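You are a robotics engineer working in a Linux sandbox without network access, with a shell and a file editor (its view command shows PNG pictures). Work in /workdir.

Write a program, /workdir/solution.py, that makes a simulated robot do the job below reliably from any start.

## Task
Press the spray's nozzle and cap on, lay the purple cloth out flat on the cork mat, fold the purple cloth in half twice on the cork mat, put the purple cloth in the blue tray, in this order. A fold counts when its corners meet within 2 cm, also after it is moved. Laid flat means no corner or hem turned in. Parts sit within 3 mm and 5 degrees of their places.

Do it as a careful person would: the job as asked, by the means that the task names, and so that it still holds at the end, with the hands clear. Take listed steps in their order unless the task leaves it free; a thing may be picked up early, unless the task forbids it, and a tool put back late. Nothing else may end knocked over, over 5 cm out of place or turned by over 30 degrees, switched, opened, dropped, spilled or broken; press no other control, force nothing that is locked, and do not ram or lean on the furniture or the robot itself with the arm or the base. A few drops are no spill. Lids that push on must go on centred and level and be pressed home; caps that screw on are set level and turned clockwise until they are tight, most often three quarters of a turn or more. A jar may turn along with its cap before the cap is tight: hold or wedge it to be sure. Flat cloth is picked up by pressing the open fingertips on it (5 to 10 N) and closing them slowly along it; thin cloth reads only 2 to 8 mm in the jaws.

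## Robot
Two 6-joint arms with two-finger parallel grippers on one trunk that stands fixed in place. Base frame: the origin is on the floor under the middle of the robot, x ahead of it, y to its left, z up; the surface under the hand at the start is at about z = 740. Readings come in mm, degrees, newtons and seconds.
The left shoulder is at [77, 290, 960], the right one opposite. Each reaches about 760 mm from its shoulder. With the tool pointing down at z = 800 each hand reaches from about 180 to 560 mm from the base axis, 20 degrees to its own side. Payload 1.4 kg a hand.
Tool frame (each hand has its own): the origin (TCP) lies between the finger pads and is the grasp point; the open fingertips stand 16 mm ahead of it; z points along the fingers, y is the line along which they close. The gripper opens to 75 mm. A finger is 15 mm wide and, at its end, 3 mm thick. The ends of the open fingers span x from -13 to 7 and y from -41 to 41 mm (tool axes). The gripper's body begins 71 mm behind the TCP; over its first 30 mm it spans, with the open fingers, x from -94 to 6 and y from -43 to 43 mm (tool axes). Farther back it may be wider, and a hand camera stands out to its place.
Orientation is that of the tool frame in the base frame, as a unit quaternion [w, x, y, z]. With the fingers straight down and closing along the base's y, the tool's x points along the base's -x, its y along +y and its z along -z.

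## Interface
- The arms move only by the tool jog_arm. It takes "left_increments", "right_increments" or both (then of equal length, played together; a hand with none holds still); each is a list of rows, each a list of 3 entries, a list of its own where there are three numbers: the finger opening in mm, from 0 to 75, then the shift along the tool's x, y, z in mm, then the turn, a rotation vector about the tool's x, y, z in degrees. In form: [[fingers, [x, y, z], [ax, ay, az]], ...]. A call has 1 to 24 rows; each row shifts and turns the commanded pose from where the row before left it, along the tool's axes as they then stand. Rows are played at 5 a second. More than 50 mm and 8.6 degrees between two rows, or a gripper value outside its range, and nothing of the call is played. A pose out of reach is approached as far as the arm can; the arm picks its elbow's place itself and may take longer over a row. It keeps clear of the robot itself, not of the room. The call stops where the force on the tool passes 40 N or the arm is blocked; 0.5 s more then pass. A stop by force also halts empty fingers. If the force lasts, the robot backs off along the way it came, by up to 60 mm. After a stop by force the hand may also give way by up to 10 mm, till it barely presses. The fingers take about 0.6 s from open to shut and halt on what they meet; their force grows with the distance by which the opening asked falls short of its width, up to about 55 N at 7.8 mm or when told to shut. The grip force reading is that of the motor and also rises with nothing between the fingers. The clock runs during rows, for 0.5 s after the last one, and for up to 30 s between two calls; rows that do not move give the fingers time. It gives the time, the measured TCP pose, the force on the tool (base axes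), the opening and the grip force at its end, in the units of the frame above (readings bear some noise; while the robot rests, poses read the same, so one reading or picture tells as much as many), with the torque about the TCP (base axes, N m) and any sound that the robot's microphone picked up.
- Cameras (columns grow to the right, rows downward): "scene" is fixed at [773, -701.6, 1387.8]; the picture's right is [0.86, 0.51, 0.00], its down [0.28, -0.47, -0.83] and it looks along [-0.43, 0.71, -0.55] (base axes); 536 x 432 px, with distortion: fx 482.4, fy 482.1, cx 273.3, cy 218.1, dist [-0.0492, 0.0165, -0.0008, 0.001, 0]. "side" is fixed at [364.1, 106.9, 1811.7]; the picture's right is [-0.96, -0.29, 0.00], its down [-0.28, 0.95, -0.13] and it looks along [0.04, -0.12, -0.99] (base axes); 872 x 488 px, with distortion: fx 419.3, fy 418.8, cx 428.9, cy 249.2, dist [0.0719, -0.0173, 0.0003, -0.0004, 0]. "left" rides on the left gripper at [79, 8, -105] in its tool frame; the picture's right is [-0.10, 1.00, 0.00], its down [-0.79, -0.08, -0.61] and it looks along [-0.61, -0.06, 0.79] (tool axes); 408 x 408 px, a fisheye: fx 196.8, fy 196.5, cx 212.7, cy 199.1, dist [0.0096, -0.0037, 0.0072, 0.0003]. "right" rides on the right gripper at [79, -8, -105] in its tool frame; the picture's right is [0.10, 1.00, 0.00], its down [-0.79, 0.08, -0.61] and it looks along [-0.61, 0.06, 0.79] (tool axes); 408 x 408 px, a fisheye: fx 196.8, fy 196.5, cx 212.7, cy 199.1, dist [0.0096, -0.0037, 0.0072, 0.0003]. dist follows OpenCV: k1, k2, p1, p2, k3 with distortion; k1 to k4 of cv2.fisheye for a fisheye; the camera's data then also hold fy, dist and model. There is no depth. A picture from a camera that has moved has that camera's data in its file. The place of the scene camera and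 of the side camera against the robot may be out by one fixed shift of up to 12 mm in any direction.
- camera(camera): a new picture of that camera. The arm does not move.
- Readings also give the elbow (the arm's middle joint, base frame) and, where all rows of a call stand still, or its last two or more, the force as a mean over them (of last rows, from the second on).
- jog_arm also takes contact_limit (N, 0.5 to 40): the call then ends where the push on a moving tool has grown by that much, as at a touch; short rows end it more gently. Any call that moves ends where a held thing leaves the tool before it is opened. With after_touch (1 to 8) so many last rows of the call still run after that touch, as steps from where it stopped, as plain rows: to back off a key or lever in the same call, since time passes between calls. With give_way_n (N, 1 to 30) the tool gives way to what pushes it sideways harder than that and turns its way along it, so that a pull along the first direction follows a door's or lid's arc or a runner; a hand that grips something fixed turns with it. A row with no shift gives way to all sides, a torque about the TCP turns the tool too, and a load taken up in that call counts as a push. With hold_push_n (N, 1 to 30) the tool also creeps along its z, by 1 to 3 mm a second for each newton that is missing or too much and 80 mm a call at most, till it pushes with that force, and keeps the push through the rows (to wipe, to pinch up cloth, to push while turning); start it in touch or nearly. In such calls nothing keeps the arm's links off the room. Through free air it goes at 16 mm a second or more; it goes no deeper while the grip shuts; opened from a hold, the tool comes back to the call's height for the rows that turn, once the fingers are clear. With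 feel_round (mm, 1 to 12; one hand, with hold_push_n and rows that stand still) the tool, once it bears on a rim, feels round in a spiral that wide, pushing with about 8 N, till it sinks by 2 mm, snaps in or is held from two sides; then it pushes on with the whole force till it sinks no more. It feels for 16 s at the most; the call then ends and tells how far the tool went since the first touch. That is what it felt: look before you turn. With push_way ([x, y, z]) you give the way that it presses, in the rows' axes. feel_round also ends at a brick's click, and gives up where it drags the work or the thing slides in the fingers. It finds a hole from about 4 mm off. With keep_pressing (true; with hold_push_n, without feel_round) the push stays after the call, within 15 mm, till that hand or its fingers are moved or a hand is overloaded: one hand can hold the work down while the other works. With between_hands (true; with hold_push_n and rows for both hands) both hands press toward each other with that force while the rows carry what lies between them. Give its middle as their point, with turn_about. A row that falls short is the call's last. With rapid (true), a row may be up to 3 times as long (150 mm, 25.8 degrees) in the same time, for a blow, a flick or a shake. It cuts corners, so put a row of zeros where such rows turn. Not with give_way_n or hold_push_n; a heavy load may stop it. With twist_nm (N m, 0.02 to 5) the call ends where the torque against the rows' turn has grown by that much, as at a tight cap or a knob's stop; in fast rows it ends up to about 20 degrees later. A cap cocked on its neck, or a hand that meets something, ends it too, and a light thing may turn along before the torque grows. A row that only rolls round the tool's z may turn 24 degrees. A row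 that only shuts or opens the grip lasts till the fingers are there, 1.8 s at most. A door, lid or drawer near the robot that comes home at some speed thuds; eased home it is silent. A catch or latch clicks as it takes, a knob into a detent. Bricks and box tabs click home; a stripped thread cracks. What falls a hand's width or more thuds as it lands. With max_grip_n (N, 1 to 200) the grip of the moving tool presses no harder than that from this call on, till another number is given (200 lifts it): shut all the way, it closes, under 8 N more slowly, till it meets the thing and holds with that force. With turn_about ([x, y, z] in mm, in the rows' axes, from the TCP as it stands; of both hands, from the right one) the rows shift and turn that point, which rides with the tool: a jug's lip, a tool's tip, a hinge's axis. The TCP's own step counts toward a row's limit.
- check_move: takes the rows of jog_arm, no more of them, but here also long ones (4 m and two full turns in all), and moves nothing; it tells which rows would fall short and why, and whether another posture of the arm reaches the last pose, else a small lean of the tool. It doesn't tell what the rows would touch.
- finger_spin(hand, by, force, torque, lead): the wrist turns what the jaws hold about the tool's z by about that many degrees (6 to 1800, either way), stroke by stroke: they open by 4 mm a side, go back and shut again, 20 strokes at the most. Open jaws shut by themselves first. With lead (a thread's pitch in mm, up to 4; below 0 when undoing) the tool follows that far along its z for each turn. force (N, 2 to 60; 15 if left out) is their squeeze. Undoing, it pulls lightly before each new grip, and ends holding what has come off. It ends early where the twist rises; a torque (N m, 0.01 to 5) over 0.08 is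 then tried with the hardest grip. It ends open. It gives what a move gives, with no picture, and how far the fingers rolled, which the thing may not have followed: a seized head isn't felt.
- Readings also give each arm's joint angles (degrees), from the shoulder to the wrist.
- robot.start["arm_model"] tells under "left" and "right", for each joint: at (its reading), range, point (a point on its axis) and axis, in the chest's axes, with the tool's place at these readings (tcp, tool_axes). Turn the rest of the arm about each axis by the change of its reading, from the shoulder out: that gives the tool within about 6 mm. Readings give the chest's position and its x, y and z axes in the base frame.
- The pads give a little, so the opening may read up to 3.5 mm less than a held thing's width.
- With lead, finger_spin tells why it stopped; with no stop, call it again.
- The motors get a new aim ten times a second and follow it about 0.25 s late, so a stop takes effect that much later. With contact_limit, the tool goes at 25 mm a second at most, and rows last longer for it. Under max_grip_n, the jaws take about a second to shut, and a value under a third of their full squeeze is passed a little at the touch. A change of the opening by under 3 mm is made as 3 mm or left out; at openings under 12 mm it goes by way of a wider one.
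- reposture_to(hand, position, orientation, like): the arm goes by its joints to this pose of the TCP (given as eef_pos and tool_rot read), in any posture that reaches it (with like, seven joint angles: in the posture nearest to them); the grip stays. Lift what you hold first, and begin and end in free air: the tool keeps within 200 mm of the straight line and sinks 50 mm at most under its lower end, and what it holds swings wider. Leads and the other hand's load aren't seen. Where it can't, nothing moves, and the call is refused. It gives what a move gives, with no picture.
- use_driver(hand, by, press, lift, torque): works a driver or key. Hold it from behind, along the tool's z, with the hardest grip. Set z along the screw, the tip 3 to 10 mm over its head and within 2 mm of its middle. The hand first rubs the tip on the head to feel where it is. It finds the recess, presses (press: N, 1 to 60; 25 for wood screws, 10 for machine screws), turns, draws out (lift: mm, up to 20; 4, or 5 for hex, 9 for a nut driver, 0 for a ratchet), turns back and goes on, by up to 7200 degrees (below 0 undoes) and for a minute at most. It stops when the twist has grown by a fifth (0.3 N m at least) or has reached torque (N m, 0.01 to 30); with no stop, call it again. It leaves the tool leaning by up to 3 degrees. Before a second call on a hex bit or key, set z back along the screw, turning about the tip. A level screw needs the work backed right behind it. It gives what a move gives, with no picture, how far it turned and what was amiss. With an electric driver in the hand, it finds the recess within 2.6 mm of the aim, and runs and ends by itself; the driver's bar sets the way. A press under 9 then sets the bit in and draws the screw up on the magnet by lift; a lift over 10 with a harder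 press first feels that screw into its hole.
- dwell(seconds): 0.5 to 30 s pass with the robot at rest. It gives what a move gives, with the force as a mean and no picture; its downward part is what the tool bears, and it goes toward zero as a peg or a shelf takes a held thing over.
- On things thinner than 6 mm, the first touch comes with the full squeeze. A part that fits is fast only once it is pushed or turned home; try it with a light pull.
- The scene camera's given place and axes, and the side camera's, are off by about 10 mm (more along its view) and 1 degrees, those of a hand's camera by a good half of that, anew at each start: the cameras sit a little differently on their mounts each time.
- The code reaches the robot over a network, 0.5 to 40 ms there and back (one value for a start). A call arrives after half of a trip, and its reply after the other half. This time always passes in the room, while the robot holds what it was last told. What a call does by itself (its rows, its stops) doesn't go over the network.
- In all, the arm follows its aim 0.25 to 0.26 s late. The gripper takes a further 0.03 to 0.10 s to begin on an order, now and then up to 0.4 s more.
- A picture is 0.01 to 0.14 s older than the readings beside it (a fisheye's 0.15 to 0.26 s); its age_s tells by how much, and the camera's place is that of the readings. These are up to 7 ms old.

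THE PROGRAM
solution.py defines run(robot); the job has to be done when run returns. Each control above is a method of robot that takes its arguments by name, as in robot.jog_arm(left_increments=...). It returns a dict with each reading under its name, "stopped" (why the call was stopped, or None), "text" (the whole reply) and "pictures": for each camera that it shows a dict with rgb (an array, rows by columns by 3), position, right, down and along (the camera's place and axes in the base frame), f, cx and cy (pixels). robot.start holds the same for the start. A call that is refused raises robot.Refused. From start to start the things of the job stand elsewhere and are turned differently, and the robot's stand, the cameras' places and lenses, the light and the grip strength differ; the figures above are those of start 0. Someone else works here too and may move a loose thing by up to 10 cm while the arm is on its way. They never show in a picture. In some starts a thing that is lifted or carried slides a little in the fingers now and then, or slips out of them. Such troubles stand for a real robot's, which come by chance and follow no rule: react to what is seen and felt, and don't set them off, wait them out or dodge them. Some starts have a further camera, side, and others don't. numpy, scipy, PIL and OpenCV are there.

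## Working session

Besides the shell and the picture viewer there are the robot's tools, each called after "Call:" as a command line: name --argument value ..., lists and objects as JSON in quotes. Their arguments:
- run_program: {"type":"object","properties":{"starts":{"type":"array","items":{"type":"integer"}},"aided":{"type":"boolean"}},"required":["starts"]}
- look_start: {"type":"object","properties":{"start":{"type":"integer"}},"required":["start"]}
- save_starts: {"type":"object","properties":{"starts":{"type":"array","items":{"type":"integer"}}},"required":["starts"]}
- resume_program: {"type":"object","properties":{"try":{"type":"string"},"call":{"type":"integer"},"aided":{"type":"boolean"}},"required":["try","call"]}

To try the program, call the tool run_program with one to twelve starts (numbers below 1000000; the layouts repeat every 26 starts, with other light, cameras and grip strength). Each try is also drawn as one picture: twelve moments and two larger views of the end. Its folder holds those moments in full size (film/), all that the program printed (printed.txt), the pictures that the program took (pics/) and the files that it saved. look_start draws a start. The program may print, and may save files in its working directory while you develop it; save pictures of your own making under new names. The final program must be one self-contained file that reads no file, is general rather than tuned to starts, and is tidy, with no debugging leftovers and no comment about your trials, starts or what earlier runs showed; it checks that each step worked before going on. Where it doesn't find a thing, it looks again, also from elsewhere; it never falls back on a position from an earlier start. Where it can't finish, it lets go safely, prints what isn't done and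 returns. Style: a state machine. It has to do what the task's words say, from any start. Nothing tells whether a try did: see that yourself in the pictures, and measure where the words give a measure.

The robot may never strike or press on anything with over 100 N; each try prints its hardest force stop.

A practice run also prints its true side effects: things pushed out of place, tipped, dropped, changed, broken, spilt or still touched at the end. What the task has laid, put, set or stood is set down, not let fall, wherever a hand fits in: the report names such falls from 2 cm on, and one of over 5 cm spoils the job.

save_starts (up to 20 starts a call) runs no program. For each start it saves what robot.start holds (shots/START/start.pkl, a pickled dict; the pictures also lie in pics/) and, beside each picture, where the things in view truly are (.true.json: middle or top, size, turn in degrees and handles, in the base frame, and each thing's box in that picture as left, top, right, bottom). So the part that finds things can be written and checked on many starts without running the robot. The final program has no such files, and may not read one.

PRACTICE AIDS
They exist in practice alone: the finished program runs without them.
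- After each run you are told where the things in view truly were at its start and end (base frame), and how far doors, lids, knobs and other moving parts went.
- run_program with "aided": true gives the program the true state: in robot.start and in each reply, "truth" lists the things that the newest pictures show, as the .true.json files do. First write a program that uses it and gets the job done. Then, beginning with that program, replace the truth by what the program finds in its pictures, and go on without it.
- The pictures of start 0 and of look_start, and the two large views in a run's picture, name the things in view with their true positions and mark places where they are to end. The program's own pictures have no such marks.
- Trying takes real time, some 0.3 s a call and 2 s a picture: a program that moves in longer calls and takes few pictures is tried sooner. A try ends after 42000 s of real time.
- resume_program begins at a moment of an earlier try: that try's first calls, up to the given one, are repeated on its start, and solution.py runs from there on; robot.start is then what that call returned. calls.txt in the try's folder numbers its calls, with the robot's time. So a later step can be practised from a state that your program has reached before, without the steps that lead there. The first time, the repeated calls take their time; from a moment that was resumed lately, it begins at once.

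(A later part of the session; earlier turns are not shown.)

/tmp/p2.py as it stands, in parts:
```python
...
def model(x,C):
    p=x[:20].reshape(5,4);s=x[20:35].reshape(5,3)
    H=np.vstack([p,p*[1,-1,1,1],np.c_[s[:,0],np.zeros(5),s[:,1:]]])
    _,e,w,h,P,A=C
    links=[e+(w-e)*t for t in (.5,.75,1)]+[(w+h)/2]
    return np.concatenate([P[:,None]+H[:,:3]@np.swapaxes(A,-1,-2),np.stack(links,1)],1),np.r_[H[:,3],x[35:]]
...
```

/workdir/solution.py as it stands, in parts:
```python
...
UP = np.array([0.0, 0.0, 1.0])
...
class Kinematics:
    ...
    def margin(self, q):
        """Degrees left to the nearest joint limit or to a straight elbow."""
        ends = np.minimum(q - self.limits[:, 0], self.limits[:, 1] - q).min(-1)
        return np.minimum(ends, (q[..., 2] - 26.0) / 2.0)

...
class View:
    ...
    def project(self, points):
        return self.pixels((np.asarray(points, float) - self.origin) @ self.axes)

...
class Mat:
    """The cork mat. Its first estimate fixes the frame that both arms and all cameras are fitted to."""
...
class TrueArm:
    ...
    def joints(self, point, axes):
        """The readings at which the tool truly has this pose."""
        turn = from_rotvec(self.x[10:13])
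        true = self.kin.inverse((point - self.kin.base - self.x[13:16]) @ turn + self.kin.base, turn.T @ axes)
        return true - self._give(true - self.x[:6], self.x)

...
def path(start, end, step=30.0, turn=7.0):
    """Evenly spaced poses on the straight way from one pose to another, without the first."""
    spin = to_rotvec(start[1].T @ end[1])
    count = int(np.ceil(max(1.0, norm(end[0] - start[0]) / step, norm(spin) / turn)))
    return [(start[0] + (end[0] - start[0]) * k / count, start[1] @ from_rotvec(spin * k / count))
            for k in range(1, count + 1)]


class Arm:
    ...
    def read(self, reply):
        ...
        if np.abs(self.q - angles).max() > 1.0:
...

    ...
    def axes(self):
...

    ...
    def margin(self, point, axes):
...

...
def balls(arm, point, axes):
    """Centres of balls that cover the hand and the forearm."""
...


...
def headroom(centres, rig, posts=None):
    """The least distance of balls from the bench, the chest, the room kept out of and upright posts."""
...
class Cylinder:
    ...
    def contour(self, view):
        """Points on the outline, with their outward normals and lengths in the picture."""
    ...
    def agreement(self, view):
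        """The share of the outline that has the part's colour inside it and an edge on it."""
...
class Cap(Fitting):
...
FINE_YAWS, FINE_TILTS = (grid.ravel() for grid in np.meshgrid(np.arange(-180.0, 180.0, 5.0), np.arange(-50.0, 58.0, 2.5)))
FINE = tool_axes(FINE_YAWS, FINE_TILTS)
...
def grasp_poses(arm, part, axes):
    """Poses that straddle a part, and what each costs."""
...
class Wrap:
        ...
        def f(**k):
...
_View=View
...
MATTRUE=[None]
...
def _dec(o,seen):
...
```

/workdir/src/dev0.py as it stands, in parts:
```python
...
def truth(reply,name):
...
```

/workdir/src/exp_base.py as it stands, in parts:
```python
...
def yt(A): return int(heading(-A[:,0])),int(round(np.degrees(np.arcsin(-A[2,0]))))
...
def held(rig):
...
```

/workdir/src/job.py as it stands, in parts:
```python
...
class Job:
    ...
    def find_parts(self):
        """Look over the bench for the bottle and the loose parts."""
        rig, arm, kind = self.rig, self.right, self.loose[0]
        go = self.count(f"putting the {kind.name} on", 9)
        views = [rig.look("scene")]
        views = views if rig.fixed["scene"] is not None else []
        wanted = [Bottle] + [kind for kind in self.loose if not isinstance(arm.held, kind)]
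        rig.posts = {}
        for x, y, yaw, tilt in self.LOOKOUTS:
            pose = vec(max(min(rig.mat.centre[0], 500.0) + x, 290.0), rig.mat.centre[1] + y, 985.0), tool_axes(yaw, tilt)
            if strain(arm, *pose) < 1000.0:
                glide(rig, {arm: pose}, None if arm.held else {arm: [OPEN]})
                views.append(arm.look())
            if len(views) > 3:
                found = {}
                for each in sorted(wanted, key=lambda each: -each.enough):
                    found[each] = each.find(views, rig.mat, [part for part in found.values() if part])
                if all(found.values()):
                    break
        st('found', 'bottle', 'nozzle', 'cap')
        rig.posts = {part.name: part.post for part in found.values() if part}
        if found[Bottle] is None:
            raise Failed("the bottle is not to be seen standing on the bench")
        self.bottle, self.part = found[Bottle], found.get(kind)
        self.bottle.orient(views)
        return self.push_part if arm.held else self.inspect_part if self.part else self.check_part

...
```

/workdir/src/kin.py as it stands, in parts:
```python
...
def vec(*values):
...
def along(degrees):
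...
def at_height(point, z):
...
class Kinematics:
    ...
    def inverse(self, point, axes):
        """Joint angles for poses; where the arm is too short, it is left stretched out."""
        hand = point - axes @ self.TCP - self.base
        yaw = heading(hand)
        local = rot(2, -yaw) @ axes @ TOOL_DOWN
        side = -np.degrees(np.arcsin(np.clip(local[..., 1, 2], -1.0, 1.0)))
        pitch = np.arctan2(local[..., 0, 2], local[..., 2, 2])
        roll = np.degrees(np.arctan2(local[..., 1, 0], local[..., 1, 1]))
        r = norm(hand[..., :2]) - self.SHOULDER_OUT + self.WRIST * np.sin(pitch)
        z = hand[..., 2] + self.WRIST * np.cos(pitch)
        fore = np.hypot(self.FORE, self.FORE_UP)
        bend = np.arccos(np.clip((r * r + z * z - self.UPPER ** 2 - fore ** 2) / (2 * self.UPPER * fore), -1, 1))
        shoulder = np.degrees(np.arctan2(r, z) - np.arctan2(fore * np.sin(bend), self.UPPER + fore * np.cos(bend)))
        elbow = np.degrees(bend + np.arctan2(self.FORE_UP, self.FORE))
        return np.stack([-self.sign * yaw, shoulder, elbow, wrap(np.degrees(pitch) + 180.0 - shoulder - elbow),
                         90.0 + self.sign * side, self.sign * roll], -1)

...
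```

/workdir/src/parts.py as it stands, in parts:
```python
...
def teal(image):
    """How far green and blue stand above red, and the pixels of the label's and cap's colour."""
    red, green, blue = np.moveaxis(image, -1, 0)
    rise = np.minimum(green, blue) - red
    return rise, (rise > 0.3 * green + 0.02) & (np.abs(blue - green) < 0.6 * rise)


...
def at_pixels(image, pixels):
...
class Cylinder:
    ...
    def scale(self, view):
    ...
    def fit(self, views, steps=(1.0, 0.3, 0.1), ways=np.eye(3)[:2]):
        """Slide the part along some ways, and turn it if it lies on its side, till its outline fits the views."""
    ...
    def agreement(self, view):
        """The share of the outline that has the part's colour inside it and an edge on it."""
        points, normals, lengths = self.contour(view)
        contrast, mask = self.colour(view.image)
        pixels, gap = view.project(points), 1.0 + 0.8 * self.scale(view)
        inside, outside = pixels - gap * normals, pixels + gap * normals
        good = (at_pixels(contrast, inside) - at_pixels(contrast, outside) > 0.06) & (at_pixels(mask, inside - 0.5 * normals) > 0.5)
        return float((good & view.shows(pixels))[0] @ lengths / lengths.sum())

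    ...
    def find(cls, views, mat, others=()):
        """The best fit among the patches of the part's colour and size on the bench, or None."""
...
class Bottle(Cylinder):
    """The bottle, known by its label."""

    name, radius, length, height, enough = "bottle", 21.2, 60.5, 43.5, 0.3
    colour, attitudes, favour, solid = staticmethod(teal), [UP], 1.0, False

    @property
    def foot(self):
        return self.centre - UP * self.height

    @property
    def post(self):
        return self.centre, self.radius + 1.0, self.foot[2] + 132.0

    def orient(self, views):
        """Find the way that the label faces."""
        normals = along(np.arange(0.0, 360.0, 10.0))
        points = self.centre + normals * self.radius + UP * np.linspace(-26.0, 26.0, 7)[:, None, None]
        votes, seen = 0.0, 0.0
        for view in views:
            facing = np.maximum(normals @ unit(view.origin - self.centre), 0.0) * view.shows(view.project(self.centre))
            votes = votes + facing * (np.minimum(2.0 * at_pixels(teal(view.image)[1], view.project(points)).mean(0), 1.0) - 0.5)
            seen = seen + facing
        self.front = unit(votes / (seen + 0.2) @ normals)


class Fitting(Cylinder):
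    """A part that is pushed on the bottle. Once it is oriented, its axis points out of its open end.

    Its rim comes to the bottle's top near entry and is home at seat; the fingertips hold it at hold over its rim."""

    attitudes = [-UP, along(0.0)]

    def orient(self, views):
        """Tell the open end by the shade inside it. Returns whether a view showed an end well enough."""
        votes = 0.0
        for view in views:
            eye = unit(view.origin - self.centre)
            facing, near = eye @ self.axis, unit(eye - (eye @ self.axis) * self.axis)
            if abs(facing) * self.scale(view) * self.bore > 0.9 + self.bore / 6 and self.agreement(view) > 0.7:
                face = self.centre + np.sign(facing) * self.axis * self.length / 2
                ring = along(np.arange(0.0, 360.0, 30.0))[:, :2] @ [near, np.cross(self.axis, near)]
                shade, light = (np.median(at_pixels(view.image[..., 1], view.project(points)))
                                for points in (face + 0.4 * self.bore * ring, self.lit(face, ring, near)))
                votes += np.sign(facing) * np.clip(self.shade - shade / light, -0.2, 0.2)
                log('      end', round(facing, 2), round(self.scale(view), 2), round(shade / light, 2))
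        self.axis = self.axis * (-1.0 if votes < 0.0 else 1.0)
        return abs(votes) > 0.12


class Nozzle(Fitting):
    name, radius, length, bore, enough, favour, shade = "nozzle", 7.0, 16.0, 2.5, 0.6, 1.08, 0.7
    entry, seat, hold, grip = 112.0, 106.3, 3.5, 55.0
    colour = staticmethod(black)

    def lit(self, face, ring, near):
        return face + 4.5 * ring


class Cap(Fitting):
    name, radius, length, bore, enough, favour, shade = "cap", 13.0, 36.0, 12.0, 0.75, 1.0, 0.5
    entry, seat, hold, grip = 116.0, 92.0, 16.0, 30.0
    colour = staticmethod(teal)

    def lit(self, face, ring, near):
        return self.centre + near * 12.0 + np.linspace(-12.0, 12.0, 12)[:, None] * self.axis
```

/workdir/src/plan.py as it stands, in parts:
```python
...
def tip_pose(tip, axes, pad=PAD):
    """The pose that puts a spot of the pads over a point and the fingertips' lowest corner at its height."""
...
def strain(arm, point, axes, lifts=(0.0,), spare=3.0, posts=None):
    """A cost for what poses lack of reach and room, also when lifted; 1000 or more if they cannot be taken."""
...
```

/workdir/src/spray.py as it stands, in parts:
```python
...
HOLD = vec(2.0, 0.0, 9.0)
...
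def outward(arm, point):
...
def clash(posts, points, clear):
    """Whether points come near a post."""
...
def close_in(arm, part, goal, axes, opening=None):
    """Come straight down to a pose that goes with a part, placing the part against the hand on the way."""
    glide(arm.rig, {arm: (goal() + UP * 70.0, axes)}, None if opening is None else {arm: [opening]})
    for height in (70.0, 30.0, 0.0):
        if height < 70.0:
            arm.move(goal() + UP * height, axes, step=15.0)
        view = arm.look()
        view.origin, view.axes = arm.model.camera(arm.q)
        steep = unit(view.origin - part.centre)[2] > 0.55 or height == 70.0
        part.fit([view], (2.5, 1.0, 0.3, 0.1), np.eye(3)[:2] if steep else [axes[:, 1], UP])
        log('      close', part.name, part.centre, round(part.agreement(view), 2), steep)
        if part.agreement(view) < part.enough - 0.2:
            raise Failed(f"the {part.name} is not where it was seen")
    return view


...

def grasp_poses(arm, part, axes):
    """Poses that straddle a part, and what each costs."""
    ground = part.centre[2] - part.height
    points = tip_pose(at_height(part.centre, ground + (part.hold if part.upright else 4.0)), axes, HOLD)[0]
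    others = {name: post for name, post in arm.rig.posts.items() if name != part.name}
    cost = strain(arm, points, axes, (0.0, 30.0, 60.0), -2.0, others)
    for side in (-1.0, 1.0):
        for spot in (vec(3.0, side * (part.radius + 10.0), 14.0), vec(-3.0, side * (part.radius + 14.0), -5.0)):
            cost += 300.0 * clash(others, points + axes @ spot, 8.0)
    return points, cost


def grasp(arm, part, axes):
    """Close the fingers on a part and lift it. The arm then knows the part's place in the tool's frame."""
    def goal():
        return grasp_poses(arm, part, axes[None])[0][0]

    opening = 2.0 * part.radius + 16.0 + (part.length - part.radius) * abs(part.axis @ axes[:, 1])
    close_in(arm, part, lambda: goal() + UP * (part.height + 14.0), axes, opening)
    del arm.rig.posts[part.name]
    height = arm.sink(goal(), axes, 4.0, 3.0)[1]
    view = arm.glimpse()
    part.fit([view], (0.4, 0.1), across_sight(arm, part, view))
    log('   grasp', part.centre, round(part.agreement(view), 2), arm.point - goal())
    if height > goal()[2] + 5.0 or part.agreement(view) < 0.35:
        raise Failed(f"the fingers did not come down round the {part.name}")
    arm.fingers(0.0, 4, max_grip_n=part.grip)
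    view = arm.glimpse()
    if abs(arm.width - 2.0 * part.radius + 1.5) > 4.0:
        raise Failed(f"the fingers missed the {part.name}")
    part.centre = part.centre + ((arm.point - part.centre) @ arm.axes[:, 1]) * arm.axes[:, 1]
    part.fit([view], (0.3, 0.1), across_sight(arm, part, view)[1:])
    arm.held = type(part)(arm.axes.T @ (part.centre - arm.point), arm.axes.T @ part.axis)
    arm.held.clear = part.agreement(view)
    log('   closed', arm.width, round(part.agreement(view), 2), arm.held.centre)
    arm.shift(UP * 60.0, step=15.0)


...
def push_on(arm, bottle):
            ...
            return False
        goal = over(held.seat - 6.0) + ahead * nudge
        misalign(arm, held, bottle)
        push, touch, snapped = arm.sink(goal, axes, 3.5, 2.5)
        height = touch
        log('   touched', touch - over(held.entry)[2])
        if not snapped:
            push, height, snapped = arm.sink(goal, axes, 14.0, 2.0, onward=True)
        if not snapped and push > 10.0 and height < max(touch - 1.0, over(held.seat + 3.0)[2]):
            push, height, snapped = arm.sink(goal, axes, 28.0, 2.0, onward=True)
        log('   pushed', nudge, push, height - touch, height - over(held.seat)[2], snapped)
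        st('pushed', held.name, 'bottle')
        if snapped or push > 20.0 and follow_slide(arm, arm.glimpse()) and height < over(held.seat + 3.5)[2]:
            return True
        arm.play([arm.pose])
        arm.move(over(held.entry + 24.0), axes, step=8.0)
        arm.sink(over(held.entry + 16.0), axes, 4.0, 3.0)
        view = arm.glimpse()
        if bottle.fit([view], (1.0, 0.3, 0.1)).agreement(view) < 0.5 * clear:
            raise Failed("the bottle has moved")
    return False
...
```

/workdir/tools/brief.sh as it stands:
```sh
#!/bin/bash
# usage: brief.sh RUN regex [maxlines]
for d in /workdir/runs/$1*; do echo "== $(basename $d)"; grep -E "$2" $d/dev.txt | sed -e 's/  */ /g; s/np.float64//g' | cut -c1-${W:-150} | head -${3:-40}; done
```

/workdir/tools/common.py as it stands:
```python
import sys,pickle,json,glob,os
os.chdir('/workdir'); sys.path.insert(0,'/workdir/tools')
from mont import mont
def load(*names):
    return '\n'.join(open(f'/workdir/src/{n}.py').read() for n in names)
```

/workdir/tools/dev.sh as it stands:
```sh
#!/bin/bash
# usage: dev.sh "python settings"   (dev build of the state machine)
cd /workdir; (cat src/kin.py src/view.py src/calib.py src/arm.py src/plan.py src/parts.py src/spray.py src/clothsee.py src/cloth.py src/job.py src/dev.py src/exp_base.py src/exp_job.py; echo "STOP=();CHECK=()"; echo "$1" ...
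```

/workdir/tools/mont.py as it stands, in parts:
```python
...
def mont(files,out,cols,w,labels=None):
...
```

```bash
cd /workdir; ls runs/023_start17/*.pkl | head -5; cat > tools/ck.py <<'EOF'
from common import *
import os
_cwd=os.getcwd(); os.chdir('/tmp'); exec(open('/workdir/solution.py').read()); os.chdir(_cwd)
def log(*a): print(*[np.round(x,2) if isinstance(x,float) else x for x in a])
def ck(run,k=-1):
    fs=sorted(glob.glob(f'/workdir/runs/{run}/ck_*.pkl'),key=lambda f:float(f.split('ck_')[1][:-4]))
    s,n,MATTRUE[0],tr=pickle.load(open(fs[k],'rb')); rig,extra=_dec(s,{}); return rig,extra
def shots(run):
    d=pickle.load(open(glob.glob(f'/workdir/runs/{run}')[0]+'/shots.pkl','rb'));out=[]
    for s in d['shots']:
        v=_View(s['pic']);v.__dict__.update(s);v.bgr=np.ascontiguousarray(s['pic']['rgb'][...,::-1]);out.append(v)
    mat=Mat(d['mat'][0],0);mat.axes=d['mat'][1]
    return out,mat
def tru(v,mat,name,key='centre'):
    t=[t for n,t in v.truth.items() if name in n][0]
    return mat.centre+(np.array(t[key],float)-v.truth['cork mat']['top'])@mat.axes.T
def over(v,part,col,im,k=3):
    for p in v.project(part.contour(v)[0]): cv2.circle(im,tuple(np.int32((p+.5)*k)),1,col,-1)
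def crop(v,parts,half=70,k=3):
    im=cv2.resize(v.bgr,None,fx=k,fy=k,interpolation=cv2.INTER_CUBIC)
    for p,c in zip(parts,[(0,0,255),(0,255,0),(255,0,0)]): over(v,p,c,im,k)
    u,w=np.int32(v.project(parts[0].centre)*k); im=cv2.copyMakeBorder(im,*[half*k]*4,0)
    return im[w:w+2*half*k,u:u+2*half*k].copy()
EOF
cat > /tmp/a.py <<'EOF'
import sys; sys.path.insert(0,'tools')
from ck import *
rig,(job,name)=ck('023_start17'); arm=rig.right; part=job.part; print(part.centre,part.axis)
pts,c=grasp_poses(arm,part,FINE)
for t in (45,47.5,50,52.5,55,57.5):
  for y in (0,5):
    i=np.flatnonzero((FINE_TILTS==t)&(FINE_YAWS==y))[0]
    print(t,y,round(c[i]),[round(float(arm.margin(pts[i]+UP*h,FINE[i])),1) for h in (0,30,60,100)],arm.model.joints(pts[i],FINE[i])[2].round(1),round(headroom(balls(arm,pts[i],FINE[i]),rig,{}),1))
S,mat=shots('023_start23'); ims=[]
for v in S:
    if v.n in (200,213) or 213<v.n<226:
        c=Cap(tru(v,mat,'cap'),-UP); ims.append(crop(v,[c],35,4)); print(v.n,round(c.agreement(v),2))
mont(ims,'view/a.png',6,240)
EOF
python3 /tmp/a.py; grep -E "^\[22[0-9]\].*find" runs/023_start23/dev.txt | cut -c1-250
```

```text
runs/023_start17/calls.pkl
runs/023_start17/ck_142.0.pkl
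runs/023_start17/ck_162.7.pkl
runs/023_start17/ck_183.0.pkl
runs/023_start17/ck_203.6.pkl
[ 762.7 -258.8  753. ] [ 0.9 -0.4  0. ]
45 0 3171 [-6.2, -6.2, -6.2, -6.2] 13.5 15.2
45 5 3171 [-6.2, -6.2, -6.2, -6.2] 13.5 15.2
47.5 0 3176 [-6.2, -6.2, -6.2, -6.2] 13.5 9.2
47.5 5 3176 [-6.2, -6.2, -6.2, -6.2] 13.5 9.2
50 0 3189 [-6.2, -6.2, -6.2, -6.2] 13.5 3.2
50 5 3189 [-6.2, -6.2, -6.2, -6.2] 13.5 3.2
52.5 0 2142 [-0.7, -0.6, -2.9, -6.2] 24.6 -2.9
52.5 5 2138 [-0.4, -0.2, -2.4, -6.2] 25.3 -2.9
55 0 1077 [5.1, 5.4, 4.7, 1.8] 36.3 -9.0
55 5 1075 [5.3, 5.6, 4.9, 2.1] 36.6 -9.0
57.5 0 1054 [8.7, 9.1, 8.8, 7.1] 43.3 -15.1
57.5 5 1054 [8.8, 9.2, 8.9, 7.2] 43.6 -15.1
200 0.65
213 0.48
215 0.62
218 0.79
221 0.64
224 0.5
[224]    find Cap [([381.6, -153.9, 761.0], 0.75), ([651.1, -289.4, 758.0], 0.77), ([651.3, -289.3, 758.0], 0.75)]
[224]    find Bottle [([391.3, -164.2, 786.5], 0.29), ([390.5, -160.3, 786.5], 0.29)]
[227]    find Cap [([381.6, -153.9, 761.0], 0.75), ([649.6, -288.4, 758.0], 0.8), ([649.8, -288.8, 758.0], 0.81)]
[227]    find Bottle [([391.3, -164.2, 786.5], 0.29), ([390.5, -160.3, 786.5], 0.29)]
```

View /workdir/view/a.png

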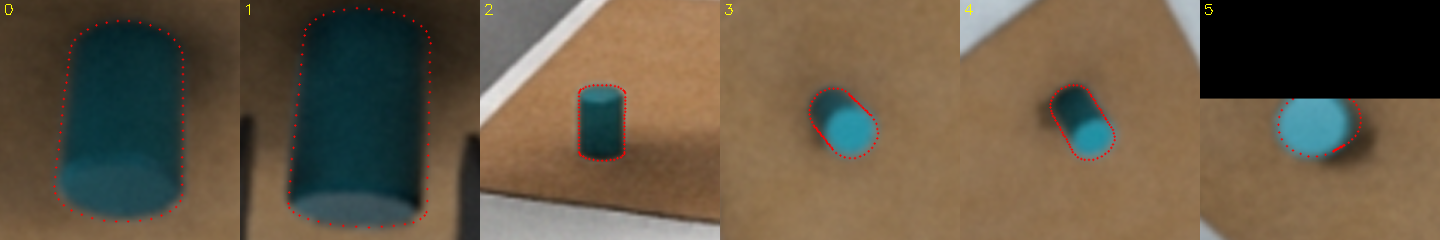

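```bash
cd /workdir; python3 - <<'EOF'
p='src/kin.py'; s=open(p).read()
s=s.replace("(2 * self.UPPER * fore), -1, 1))","(2 * self.UPPER * fore), -1, 0.9925))").replace("it is left stretched out","it is left nearly straight")
open(p,'w').write(s)
p='src/parts.py'; s=open(p).read()
s=s.replace("(rise > 0.3 * green + 0.02) & (np.abs(blue - green) < 0.6 * rise)","(rise > 0.27 * green + 0.012) & (np.abs(blue - green) < 0.6 * rise)")
s=s.replace("> 0.06) & (at_pixels(mask, inside - 0.5 * normals) > 0.5)","> 0.045) & (at_pixels(mask, inside - 0.5 * gap * normals) > 0.5)")
s=s.replace("return abs(votes) > 0.12","return abs(votes) > 0.12 or (self.upright and votes == 0.0)")
s=s.replace('"bottle", 21.2, 60.5, 43.5, 0.3','"bottle", 21.2, 60.5, 43.5, 0.35')
s=s.replace("13.0, 36.0, 12.0, 0.75,","13.0, 36.0, 12.0, 0.65,")
s=s.replace("entry, seat, hold, grip = 112.0, 106.3, 3.5, 55.0","entry, guided, seat, hold, grip = 112.0, 109.0, 106.3, 3.5, 55.0")
s=s.replace("entry, seat, hold, grip = 116.0, 92.0, 16.0, 30.0","entry, guided, seat, hold, grip = 116.0, 101.0, 92.0, 16.0, 30.0")
s=s.replace("Its rim comes to the bottle's top near entry and is home at seat; the fingertips hold it at hold over its rim.","Heights of its rim on the bottle: near the top (entry), surely on its way (guided) and home (seat).\n    The fingertips take it at a height (hold) over its rim.")
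open(p,'w').write(s)
p='src/spray.py'; s=open(p).read()
a=s.index('def grasp_poses('); b=s.index('def grasp(')
s=s[:a]+'''def grasp_poses(arm, part, axes):
    """Poses that straddle a part, and what each costs. At the end of the arm's reach they take its near end."""
    tip = at_height(part.centre, part.centre[2] - part.height + (part.hold if part.upright else 3.0))
    others = {name: post for name, post in arm.rig.posts.items() if name != part.name}
    middle = tip_pose(tip, axes, HOLD)[0]
    points = np.array([middle, middle + 2.0 * UP - along(outward(arm, tip)) * (3.0 if part.upright else 0.3 * part.length)])
    cost = strain(arm, points, np.array([axes, axes]), (0.0, 30.0), -2.0, others) + [[0.0], [120.0]]
    cost += 3.0 * np.maximum(np.degrees(np.arcsin(axes[:, 2, 0])) - 30.0, 0.0)
    for side in (-1.0, 1.0):
        for spot in (vec(3.0, side * (part.radius + 10.0), 14.0), vec(-3.0, side * (part.radius + 14.0), -5.0)):
            cost += 300.0 * clash(others, points + axes @ spot, 8.0)
    return points[cost.argmin(0), np.arange(len(axes))], cost.min(0)


'''+s[b:]
s=s.replace("if height > goal()[2] + 5.0 or part.agreement(view) < 0.35:","if height > goal()[2] + 7.0 or part.agreement(view) < 0.25:")
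s=s.replace("if part.agreement(view) < part.enough - 0.2:","if part.agreement(view) < part.enough - 0.25:")
s=s.replace("height < max(touch - 1.0, over(held.seat + 3.0)[2])","height < max(min(touch - 1.0, over(held.guided + 3.0)[2]), over(held.guided)[2])")
s=s.replace("height < over(held.seat + 3.5)[2]:","height < over(held.guided)[2]:")
open(p,'w').write(s)
p='src/job.py'; s=open(p).read()
s=s.replace("for each in sorted(wanted, key=lambda each: -each.enough):","for each in wanted:")
s=s.replace("[Bottle] + [kind for kind in self.loose if not","[Bottle] + [kind for kind in self.loose[::-1] if not")
open(p,'w').write(s)
EOF
tools/dev.sh "CHECK=('inspect_part',)"; cat > /tmp/a.py <<'EOF'
import sys; sys.path.insert(0,'tools')
from ck import *
import re
rig,(job,name)=ck('023_start17'); arm=rig.right; part=job.part
pts,c=grasp_poses(arm,part,FINE); print(yt(FINE[c.argmin()]),c.min())
_log=log
for run in sorted(glob.glob('runs/023*')):
    S,mat=shots(run[5:]); t=open(run+'/dev.txt').read()
    st=[int(x) for x in re.findall(r'\[(\d+)\] STATE find_parts',t)][:4]
    for n in st[:1]+st[2:3]:
        V=[v for v in S if n<v.n<=n+11][:4]
        out=[]
        def log(*a): out.append([x[1] for x in a[2]])
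        b=Bottle.find(V,mat); cp=Cap.find(V,mat,[b] if b else [])
        print(run[8:],n,out,(b.centre-tru(V[-1],mat,'bottle'))[:2] if b else None,(cp.centre-tru(V[-1],mat,'cap')) if cp else None)
EOF
python3 /tmp/a.py
```

```text
(5, 50) 184.65367533884162
   find Bottle [([432.5, -240.4, 783.5], 0.65), ([584.3, -190.1, 783.5], 0.33), ([585.2, -190.0, 783.5], 0.33), ([432.7, -240.4, 783.5], 0.65)]
   find Cap [([581.5, -192.7, 753.0], 1.0)]
_start12 47 [] [-0.1 -0.7] [-1.  1.  0.]
   find Bottle [([432.1, -240.2, 783.5], 0.65), ([584.9, -189.7, 783.5], 0.33), ([584.5, -189.7, 783.5], 0.33), ([432.4, -240.6, 783.5], 0.65)]
   find Cap [([581.5, -192.7, 753.0], 1.0)]
_start12 257 [] [-0.7 -0.5] [-1.  1.  0.]
   find Bottle [([717.7, -274.0, 783.5], 0.2), ([410.0, -365.0, 783.5], 0.63), ([410.0, -364.9, 783.5], 0.63), ([727.1, -259.0, 783.5], 0.16)]
   find Cap [([762.6, -258.9, 753.0], 1.0)]
_start17 44 [] [-0.  -0.9] [1.  0.2 0. ]
   find Bottle [([719.3, -274.3, 783.5], 0.2), ([409.4, -365.9, 783.5], 0.62), ([409.4, -365.8, 783.5], 0.61), ([726.7, -259.7, 783.5], 0.2)]
   find Cap [([762.2, -258.7, 753.0], 0.96)]
_start17 136 [] [-0.6 -0.9] [0.5 0.4 0. ]
   find Bottle [([304.9, -271.7, 783.5], 0.64), ([619.7, -215.3, 783.5], 0.32), ([305.0, -271.4, 783.5], 0.64), ([619.7, -215.1, 783.5], 0.32)]
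   find Cap [([614.8, -214.9, 753.0], 1.0)]
_start2 47 [] [-0.4  0.1] [-0.1 -1.   0. ]
   find Bottle [([480.9, -159.2, 786.5], 0.37), ([305.2, -271.8, 783.5], 0.64), ([305.4, -271.7, 783.5], 0.63), ([481.0, -159.4, 786.5], 0.38)]
   find Cap [([479.6, -165.9, 756.0], 0.98)]
_start2 168 [] [-1.2 -0.3] [ 1.1 -0.9  0. ]
   find Bottle [([644.8, -279.0, 783.5], 0.82), ([386.7, -443.8, 783.5], 0.12), ([355.2, -388.9, 783.5], 0.4), ([644.5, -279.0, 783.5], 0.81)]
   find Cap [([353.9, -386.1, 753.0], 0.97)]
_start23 47 [] [ 1.  -1.7] [-0.8 -1.3  0. ]
   find Bottle [([391.9, -164.9, 786.5], 0.29), ([645.7, -279.8, 783.5], 0.84), ([390.8, -161.4, 786.5], 0.3), ([645.7, -279.8, 783.5], 0.85)]
   find Cap [([381.2, -153.7, 761.0], 0.87)]
_start23 214 [] [ 0.9 -1.4] [-0.8 -0.9  0. ]
   find Bottle [([439.4, -337.5, 783.5], 0.36), ([604.2, -314.5, 783.5], 0.63), ([439.6, -338.1, 783.5], 0.37), ([604.7, -314.5, 783.5], 0.63)]
   find Cap [([434.4, -334.6, 753.0], 1.0)]
_start6 47 [] [ 0.7 -1.2] [-0.7 -1.4  0. ]
   find Bottle [([391.8, -249.7, 783.5], 0.37), ([503.5, -287.0, 783.5], 0.74), ([391.0, -249.3, 783.5], 0.38), ([503.9, -286.8, 783.5], 0.75)]
   find Cap [([386.0, -254.2, 753.0], 0.99)]
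_start7 47 [] [-0.4 -0.2] [-1.3 -0.1  0. ]
   find Bottle [([392.1, -251.5, 783.5], 0.4), ([503.6, -287.0, 783.5], 0.74), ([392.3, -251.3, 783.5], 0.39), ([504.0, -286.8, 783.5], 0.75)]
   find Cap [([386.2, -254.5, 753.0], 1.0)]
_start7 101 [] [-0.4 -0.2] [-1.  -0.4  0. ]
```

```bash
cd /workdir; sed -i 's/"bottle", 21.2, 60.5, 43.5, 0.35/"bottle", 21.2, 60.5, 43.5, 0.42/' src/parts.py; tools/dev.sh "CHECK=()"
```

```text
(no output)
```

Call:
run_program --starts '[2,7,17,23,22,11]' --aided true

```text
start 2: the program ran to its end; ended at 585 s after 513 calls; force stops 0; side effects: none; picture: runs/024_start2/film.png
truly, at the start (base frame, mm): screen spray bottle middle [296.0, -282.0, 797.0], turned -51.0 degrees; black spray nozzle middle [410.0, -270.0, 748.0], turned 41.0 degrees; teal spray cap middle [606.0, -227.0, 753.0], turned -101.0 degrees; purple cloth middle [356.0, 263.0, 757.0], its own corners [[438.0, 274.0, 742.0], [401.0, 203.0, 741.0], [280.0, 263.0, 741.0], [301.0, 387.0, 741.0]], 32% lying open; cork mat top [388.0, -20.0, 743.0], turned -90.0 degrees; blue tray top [583.0, 310.0, 744.0], turned -90.0 degrees; new display middle [341.0, -406.0, 755.0], turned -90.0 degrees; cracked display middle [408.0, -557.0, 775.0], turned -90.0 degrees; blue keypad cover middle [408.0, -583.0, 777.0], turned -90.0 degrees; small parts board middle [413.0, -406.0, 746.0], turned -90.0 degrees; blue tray middle [583.0, 310.0, 755.0], turned -90.0 degrees; red scrap tray middle [413.0, -751.0, 752.0], turned -90.0 degrees; keypad cellphone leaflet middle [647.0, -583.0, 873.0], turned -90.0 degrees
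truly, at the end (base frame, mm): screen spray bottle middle [296.0, -281.0, 797.0], turned -51.0 degrees; black spray nozzle middle [296.0, -281.0, 855.0], turned 76.0 degrees; teal spray cap middle [350.0, -148.0, 761.0], turned -90.0 degrees; purple cloth middle [356.0, 263.0, 757.0], its own corners [[438.0, 274.0, 742.0], [401.0, 203.0, 741.0], [280.0, 263.0, 741.0], [301.0, 387.0, 741.0]], 32% lying open; cork mat top [388.0, -20.0, 743.0], turned -90.0 degrees; blue tray top [583.0, 310.0, 744.0], turned -90.0 degrees; new display middle [341.0, -406.0, 755.0], turned -90.0 degrees; small parts board middle [413.0, -406.0, 746.0], turned -90.0 degrees; cracked display middle [408.0, -557.0, 775.0], turned -90.0 degrees; blue tray middle [583.0, 310.0, 755.0], turned -90.0 degrees; blue keypad cover middle [408.0, -583.0, 777.0], turned -90.0 degrees
EXC "{name} did not work in {most} goes")
<run_path>.GiveUp: standing the cap up did not work in 8 goes

start 7: the program ran to its end; ended at 563 s after 336 calls; force stops 0; side effects: none; picture: runs/024_start7/film.png
truly, at the start (base frame, mm): screen spray bottle middle [505.0, -296.0, 797.0], turned -22.0 degrees; black spray nozzle middle [681.0, -186.0, 748.0], turned -71.0 degrees; teal spray cap middle [388.0, -263.0, 753.0], turned 121.0 degrees; purple cloth middle [397.0, 373.0, 760.0], its own corners [[476.0, 394.0, 754.0], [451.0, 316.0, 742.0], [315.0, 346.0, 741.0], [345.0, 479.0, 743.0]], 28% lying open; cork mat top [438.0, -20.0, 743.0], turned -90.0 degrees; blue tray top [633.0, 310.0, 744.0], turned -90.0 degrees; new display middle [391.0, -406.0, 755.0], turned -90.0 degrees; cracked display middle [458.0, -557.0, 775.0], turned -90.0 degrees; blue keypad cover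 middle [458.0, -583.0, 777.0], turned -90.0 degrees; small parts board middle [463.0, -406.0, 746.0], turned -90.0 degrees; blue tray middle [633.0, 310.0, 755.0], turned -90.0 degrees; red scrap tray middle [463.0, -751.0, 752.0], turned -90.0 degrees
truly, at the end (base frame, mm): screen spray bottle middle [505.0, -296.0, 797.0], turned -22.0 degrees; black spray nozzle middle [398.0, -121.0, 751.0], turned -72.0 degrees; teal spray cap middle [388.0, -263.0, 753.0], turned 121.0 degrees; purple cloth middle [397.0, 373.0, 760.0], its own corners [[476.0, 394.0, 754.0], [451.0, 316.0, 742.0], [315.0, 346.0, 741.0], [345.0, 479.0, 743.0]], 28% lying open; cork mat top [438.0, -20.0, 743.0], turned -90.0 degrees; blue tray top [633.0, 310.0, 744.0], turned -90.0 degrees; small parts board middle [463.0, -406.0, 746.0], turned -90.0 degrees; new display middle [391.0, -406.0, 755.0], turned -90.0 degrees; cracked display middle [458.0, -557.0, 775.0], turned -90.0 degrees; blue keypad cover middle [458.0, -583.0, 777.0], turned -90.0 degrees; keypad cellphone leaflet middle [697.0, -583.0, 873.0], turned -90.0 degrees; blue tray middle [633.0, 310.0, 755.0], turned -90.0 degrees
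EXC name} did not work in {most} goes")
<run_path>.GiveUp: putting the nozzle on did not work in 9 goes

start 17: the program ran to its end; ended at 366 s after 340 calls; force stops 0; side effects: none; picture: runs/024_start17/film.png
truly, at the start (base frame, mm): screen spray bottle middle [410.0, -359.0, 797.0], turned -82.0 degrees; black spray nozzle middle [466.0, -319.0, 748.0], turned 95.0 degrees; teal spray cap middle [761.0, -252.0, 753.0], turned 161.0 degrees; purple cloth middle [462.0, 263.0, 758.0], its own corners [[533.0, 300.0, 741.0], [535.0, 210.0, 747.0], [393.0, 217.0, 741.0], [374.0, 354.0, 741.0]], 28% lying open; cork mat top [538.0, -70.0, 743.0], turned -90.0 degrees; blue tray top [733.0, 260.0, 744.0], turned -90.0 degrees; new display middle [491.0, -456.0, 755.0], turned -90.0 degrees; cracked display middle [558.0, -607.0, 775.0], turned -90.0 degrees; small parts board middle [563.0, -456.0, 746.0], turned -90.0 degrees; blue keypad cover middle [558.0, -633.0, 777.0], turned -90.0 degrees
truly, at the end (base frame, mm): screen spray bottle middle [409.0, -361.0, 797.0], turned -81.0 degrees; black spray nozzle middle [409.0, -361.0, 855.0], turned 85.0 degrees; teal spray cap middle [409.0, -361.0, 850.0], turned -123.0 degrees; purple cloth middle [462.0, 263.0, 758.0], its own corners [[533.0, 300.0, 741.0], [535.0, 210.0, 747.0], [393.0, 217.0, 741.0], [374.0, 354.0, 741.0]], 28% lying open; cork mat top [538.0, -70.0, 743.0], turned -90.0 degrees; blue tray top [733.0, 260.0, 744.0], turned -90.0 degrees; new display middle [491.0, -456.0, 755.0], turned -90.0 degrees; small parts board middle [563.0, -456.0, 746.0], turned -90.0 degrees; cracked display middle [558.0, -607.0, 775.0], turned -90.0 degrees; blue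 keypad cover middle [558.0, -633.0, 777.0], turned -90.0 degrees

start 23: the program ran to its end; ended at 456 s after 417 calls; force stops 0; side effects: none; picture: runs/024_start23/film.png
truly, at the start (base frame, mm): screen spray bottle middle [651.0, -265.0, 797.0], turned -25.0 degrees; black spray nozzle middle [417.0, -266.0, 748.0], turned 78.0 degrees; teal spray cap middle [362.0, -373.0, 753.0], turned -177.0 degrees; purple cloth middle [456.0, 295.0, 758.0], its own corners [[540.0, 304.0, 741.0], [505.0, 225.0, 747.0], [371.0, 290.0, 741.0], [474.0, 379.0, 744.0]], 26% lying open; cork mat top [488.0, -20.0, 743.0], turned -90.0 degrees; blue tray top [683.0, 310.0, 744.0], turned -90.0 degrees; new display middle [441.0, -406.0, 755.0], turned -90.0 degrees; steel display retainer middle [508.0, -557.0, 775.0], turned -90.0 degrees; cracked display middle [508.0, -557.0, 775.0], turned -90.0 degrees; blue keypad cover middle [508.0, -583.0, 777.0], turned -90.0 degrees; small parts board middle [513.0, -406.0, 746.0], turned -90.0 degrees
truly, at the end (base frame, mm): screen spray bottle middle [659.0, -248.0, 797.0], turned -25.0 degrees; black spray nozzle middle [659.0, -248.0, 854.0], turned 93.0 degrees; teal spray cap middle [659.0, -248.0, 850.0], turned 97.0 degrees; purple cloth middle [456.0, 295.0, 758.0], its own corners [[540.0, 304.0, 741.0], [505.0, 225.0, 747.0], [371.0, 290.0, 741.0], [474.0, 379.0, 744.0]], 26% lying open; cork mat top [488.0, -20.0, 743.0], turned -90.0 degrees; blue tray top [683.0, 310.0, 744.0], turned -90.0 degrees; small parts board middle [513.0, -406.0, 746.0], turned -90.0 degrees; new display middle [441.0, -406.0, 755.0], turned -90.0 degrees; steel display retainer middle [508.0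, -557.0, 775.0], turned -90.0 degrees; cracked display middle [508.0, -557.0, 775.0], turned -90.0 degrees; keypad cellphone leaflet middle [747.0, -583.0, 873.0], turned -90.0 degrees; blue keypad cover middle [508.0, -583.0, 777.0], turned -90.0 degrees

start 22: the program ran to its end; ended at 796 s after 524 calls; force stops 0; side effects: none; picture: runs/024_start22/film.png
truly, at the start (base frame, mm): screen spray bottle middle [429.0, -356.0, 797.0], turned 12.0 degrees; black spray nozzle middle [617.0, -339.0, 748.0], turned -179.0 degrees; teal spray cap middle [500.0, -283.0, 753.0], turned -92.0 degrees; purple cloth middle [456.0, 290.0, 759.0], its own corners [[534.0, 313.0, 741.0], [506.0, 236.0, 741.0], [391.0, 260.0, 742.0], [380.0, 394.0, 741.0]], 28% lying open; cork mat top [538.0, -70.0, 743.0], turned -90.0 degrees; blue tray top [733.0, 260.0, 744.0], turned -90.0 degrees; new display middle [491.0, -456.0, 755.0], turned -90.0 degrees; steel display retainer middle [558.0, -607.0, 775.0], turned -90.0 degrees; cracked display middle [558.0, -607.0, 775.0], turned -90.0 degrees; blue keypad cover middle [558.0, -633.0, 777.0], turned -90.0 degrees; small parts board middle [563.0, -456.0, 746.0], turned -90.0 degrees
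truly, at the end (base frame, mm): screen spray bottle middle [385.0, -239.0, 764.0], turned 2.0 degrees; black spray nozzle middle [383.0, -177.0, 769.0], turned -84.0 degrees; teal spray cap middle [500.0, -283.0, 753.0], turned -92.0 degrees; purple cloth middle [456.0, 290.0, 759.0], its own corners [[534.0, 313.0, 741.0], [506.0, 236.0, 741.0], [391.0, 260.0, 742.0], [380.0, 394.0, 741.0]], 28% lying open; cork mat top [538.0, -70.0, 743.0], turned -90.0 degrees; blue tray top [733.0, 260.0, 744.0], turned -90.0 degrees; new display middle [491.0, -456.0, 755.0], turned -90.0 degrees; small parts board middle [563.0, -456.0, 746.0], turned -90.0 degrees
EXC name} did not work in {most} goes")
<run_path>.GiveUp: putting the nozzle on did not work in 9 goes

start 11: the program ran to its end; ended at 292 s after 265 calls; force stops 0; side effects: none; picture: runs/024_start11/film.png
truly, at the start (base frame, mm): screen spray bottle middle [593.0, -276.0, 797.0], turned 165.0 degrees; black spray nozzle middle [410.0, -289.0, 748.0], turned -45.0 degrees; teal spray cap middle [365.0, -291.0, 753.0], turned 80.0 degrees; purple cloth middle [426.0, 292.0, 759.0], its own corners [[509.0, 292.0, 741.0], [466.0, 216.0, 741.0], [358.0, 305.0, 741.0], [449.0, 390.0, 741.0]], 27% lying open; cork mat top [488.0, -20.0, 743.0], turned -90.0 degrees; blue tray top [683.0, 310.0, 744.0], turned -90.0 degrees; new display middle [441.0, -406.0, 755.0], turned -90.0 degrees; steel display retainer middle [508.0, -557.0, 775.0], turned -90.0 degrees; cracked display middle [508.0, -557.0, 775.0], turned -90.0 degrees; blue keypad cover middle [508.0, -583.0, 777.0], turned -90.0 degrees; small parts board middle [513.0, -406.0, 746.0], turned -90.0 degrees
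truly, at the end (base frame, mm): screen spray bottle middle [594.0, -276.0, 797.0], turned 165.0 degrees; black spray nozzle middle [594.0, -276.0, 854.0], turned -25.0 degrees; teal spray cap middle [594.0, -276.0, 850.0], turned -62.0 degrees; purple cloth middle [426.0, 292.0, 759.0], its own corners [[509.0, 292.0, 741.0], [466.0, 216.0, 741.0], [358.0, 305.0, 741.0], [449.0, 390.0, 741.0]], 27% lying open; cork mat top [488.0, -20.0, 743.0], turned -90.0 degrees; blue tray top [683.0, 310.0, 744.0], turned -90.0 degrees; small parts board middle [513.0, -406.0, 746.0], turned -90.0 degrees; new display middle [441.0, -406.0, 755.0], turned -90.0 degrees; steel display retainer middle [508.0, -557.0, 775.0], turned -90.0 degrees; cracked display middle [508.0, -557.0, 775.0], turned -90.0 degrees; blue keypad cover middle [508.0, -583.0, 777.0], turned -90.0 degrees; keypad cellphone leaflet middle [747.0, -583.0, 873.0], turned -90.0 degrees
```

```bash
cd /workdir; W=110 tools/brief.sh 024 "FAILED|MISAL|\] +pushed [-0-9]|RESULT|Error|GiveUp|STOP" 14
```

```text
== 024_start11
[96] MISALIGN ahead -1.0 side 0.1 z 0.9 (19, 19)
[109] pushed 0.0 15.66 -0.41 4.87 False
[117] MISALIGN ahead -1.4 side 0.6 z 2.8 (19, 20)
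[131] pushed 1.5 15.73 -5.37 -2.38 True
[139] RESULT nozzle [ 0. 0. -0.7] [0.82, 0.15, 0.65, 0.84]
[236] MISALIGN ahead 0.6 side 0.2 z -0.8 (9, 19)
[257] pushed 0.0 10.94 -1.54 -0.89 True
[265] RESULT cap [ 0. 0. -0.3] [1.0, 0.11, 0.98, 0.86]
== 024_start17
[93] MISALIGN ahead 0.8 side -0.8 z 0.6 (-15, 10)
[108] pushed 0.0 16.38 -3.67 0.84 True
[116] RESULT nozzle [ 0. 0. -0.1] [0.99, 0.83, 0.66, 0.6]
[247] STOP jog_arm stopped in row 5 (right hand): the held thing left the tool; the commanded pose is now the 
[256] FAILED the cap slipped out of the fingers
[311] MISALIGN ahead 0.0 side 0.2 z 2.3 (0, 10)
[332] pushed 0.0 12.13 -0.86 -1.63 True
[340] RESULT cap [0. 0. 0.3] [1.0, 0.86, 0.98, 0.56]
== 024_start2
[96] MISALIGN ahead 0.2 side 0.2 z 0.5 (9, 10)
[111] pushed 0.0 13.59 -4.03 0.7 True
[119] RESULT nozzle [ 0. 0. -0.2] [0.84, 0.85, 1.0, 0.52]
[208] STOP jog_arm stopped in row 13 (right hand): the held thing left the tool; the commanded pose is now the
[210] FAILED the cap slipped out of the fingers
[398] STOP jog_arm stopped in row 9 (right hand): the held thing left the tool; the commanded pose is now the 
[400] FAILED the cap slipped out of the fingers
 raise GiveUp(f"{name} did not work in {most} goes")
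<run_path>.GiveUp: standing the cap up did not work in 8 goes
== 024_start22
[93] MISALIGN ahead 2.4 side -0.5 z -2.6 (64, 23)
[103] pushed 0.0 15.64 0.06 10.05 False
[112] MISALIGN ahead 2.4 side 0.7 z -2.4 (64, 23)
[121] pushed 1.5 16.33 -0.15 9.93 False
[128] MISALIGN ahead 1.9 side 0.2 z -2.1 (64, 23)
[138] pushed -1.5 15.34 -0.25 9.59 False
[146] MISALIGN ahead 2.8 side -0.1 z -2.3 (65, 24)
[154] pushed 3.2 14.02 0.17 9.82 False
[163] MISALIGN ahead 1.9 side -0.0 z -1.8 (65, 23)
[174] pushed -3.2 16.82 -2.52 5.76 False
[182] MISALIGN ahead 6.3 side -0.0 z -16.8 (65, 23)
[192] pushed 0.0 15.16 0.24 4.0 False
[217] FAILED the part did not go on the bottle
[271] FAILED the fingers missed the nozzle
== 024_start23
[102] MISALIGN ahead 1.3 side -0.3 z -2.4 (19, 37)
[118] pushed 0.0 14.28 -0.5 9.07 False
[129] MISALIGN ahead 0.3 side 0.1 z -1.5 (19, 37)
[144] pushed 1.5 16.01 -2.34 5.99 False
[151] MISALIGN ahead 9.1 side 1.6 z -14.4 (19, 37)
[165] pushed -1.5 15.93 -0.79 3.68 False
[172] MISALIGN ahead 11.3 side 2.8 z -17.2 (19, 37)
[187] pushed 3.2 16.04 0.04 4.21 False
[192] MISALIGN ahead 10.1 side 1.9 z -21.9 (19, 37)
[209] pushed -3.2 14.54 -0.31 6.76 False
[216] MISALIGN ahead 8.4 side 0.9 z -15.9 (20, 37)
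[233] pushed 0.0 18.51 -2.51 2.54 True
[241] RESULT nozzle [0. 0. 1.2] [0.48, 0.47, 0.55, 0.46]
[339] MISALIGN ahead 3.9 side 0.3 z -3.9 (4, 37)
== 024_start7
[110] FAILED the nozzle is not where it was seen
[140] RESULT nozzle [ 0. 0. 12.5] [0.0, 0.78, 0.0, 0.37]
[140] FAILED the nozzle is not on the bottle
[168] RESULT nozzle [ 0. 0. 12.9] [0.0, 0.78, 0.0, 0.35]
[168] FAILED the nozzle is not on the bottle
[196] RESULT nozzle [ 0. 0. 13.3] [0.0, 0.77, 0.0, 0.37]
[196] FAILED the nozzle is not on the bottle
[224] RESULT nozzle [0. 0. 3.1] [0.0, 0.77, 0.0, 0.37]
[224] FAILED the nozzle is not on the bottle
[252] RESULT nozzle [0. 0. 2.8] [0.0, 0.78, 0.0, 0.37]
[252] FAILED the nozzle is not on the bottle
[280] RESULT nozzle [0. 0. 3.8] [0.0, 0.78, 0.0, 0.4]
[280] FAILED the nozzle is not on the bottle
[308] RESULT nozzle [ 0. 0. 14.] [0.0, 0.78, 0.0, 0.38]
```

```bash
cd /workdir; cat > /tmp/a.py <<'EOF'
import sys; sys.path.insert(0,'tools')
from ck import *
S,mat=shots('024_start7'); ims=[]
for v in S:
    if 104<v.n<123:
        c=Nozzle(tru(v,mat,'nozzle'),-UP).fit([v],(.5,.2)); ims.append(crop(v,[c],20,6)); u,w=np.int32(v.project(c.centre)+.5)
        print(v.n,round(c.agreement(v),2),round(c.scale(v),2),(v.image[w,u]*100).round(),(v.image[w,u+20]*100).round() if u<380 else '')
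ims=ims[:6]
S,mat=shots('024_start22')
ims+=[cv2.resize(v.bgr[20:300,70:350],(240,240)) for v in S if v.fisheye and 160<v.n<220][:6]
mont(ims,'view/a.png',6,240)
EOF
python3 /tmp/a.py; grep -E "pushed \[|set|FAILED|take |push \(" runs/024_start22/dev.txt | head -12 | cut -c1-150;  grep -E "   turn|seen \[|FAILED" runs/024_start2/dev.txt | sed 's/  */ /g' | cut -c1-110 | tail -22
```

```text
107 0.83 0.9 [10.  8.  9.] [88. 65. 41.]
110 0.23 0.88 [29. 29. 29.] [92. 67. 45.]
113 0.53 0.5 [22. 21. 21.] [97. 71. 48.]
116 0.08 0.48 [26. 25. 24.] [94. 68. 45.]
119 0.07 0.44 [21. 17. 15.] [91. 64. 42.]
122 0.0 0.62 [35. 34. 37.] [89. 65. 43.]
[60]    take (-5, 22) 24.16 0.12
[83]    push (65, 23) -80.35
[103]     pushed [('nozzle', [428.6, -351.3, 861.0], -110.0, 1), ('bottle', [428.6, -353.3, 797.0], 12.0, 0)]
[121]     pushed [('nozzle', [429.6, -351.3, 861.0], -109.0, 1), ('bottle', [428.6, -353.3, 797.0], 12.0, 0)]
[138]     pushed [('nozzle', [428.6, -352.3, 861.0], -109.0, 1), ('bottle', [428.6, -353.3, 797.0], 12.0, 0)]
[154]     pushed [('nozzle', [430.6, -349.3, 861.0], -108.0, 1), ('bottle', [428.6, -353.3, 797.0], 12.0, 0)]
[174]     pushed [('nozzle', [424.6, -354.4, 857.0], -109.0, 2), ('bottle', [423.6, -354.4, 797.0], 12.0, 0)]
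[192]     pushed [('nozzle', [434.6, -349.3, 857.0], -108.0, 2), ('bottle', [434.6, -349.3, 797.0], 13.0, 0)]
[217] FAILED the part did not go on the bottle
[249]    take (45, 10) 3.16 2.35
[271] FAILED the fingers missed the nozzle
[298] FAILED the nozzle is not where it was seen
[135] seen [('cap', [614.9, -213.9, 753.0], -101.0, 90)]
[135] turn cap (-105, -5) (19, -5) 414.73 14.58 [0.9 0.4 0. ]
[183] seen [('cap', [394.4, -159.7, 756.0], 109.0, 90)]
[183] turn cap (20, 45) (29, -45) 4.1 0.4 [ 0. -0. -1.]
[210] FAILED the cap slipped out of the fingers
[228] seen [('cap', [285.1, -121.7, 756.0], 120.0, 90)]
[231] seen [('cap', [285.1, -121.7, 756.0], 120.0, 90)]
[231] turn cap (29, -40) (-65, 50) 48.47 31.6 [-0. -0. -1.]
[278] seen [('cap', [416.4, -159.6, 761.0], 10.0, 180)]
[278] turn cap (75, 40) (80, -48) 544.44 0.0 [0.2 1. 0. ]
[322] seen [('cap', [296.2, -127.6, 756.0], -9.0, 90)]
[325] seen [('cap', [296.2, -127.6, 756.0], -9.0, 90)]
[325] turn cap (80, -42) (-65, 48) 56.5 41.5 [-0. -0. -1.]
[371] seen [('cap', [435.4, -158.4, 761.0], -126.0, 180)]
[371] turn cap (-65, 42) (85, -48) 464.37 0.0 [ 0.1 1. -0. ]
[400] FAILED the cap slipped out of the fingers
[418] seen [('cap', [439.4, -157.4, 816.0], -126.0, 180)]
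[418] turn cap (-65, 42) (100, -48) 496.35 0.0 [-0.2 1. -0. ]
[465] seen [('cap', [495.4, -152.9, 756.0], 9.0, 90)]
[468] seen [('cap', [495.4, -152.9, 756.0], 9.0, 90)]
[468] turn cap (100, -42) (-54, 48) 56.5 41.5 [ 0. 0. -1.]
[513] seen [('cap', [358.2, -137.1, 761.0], -90.0, 180)]
```

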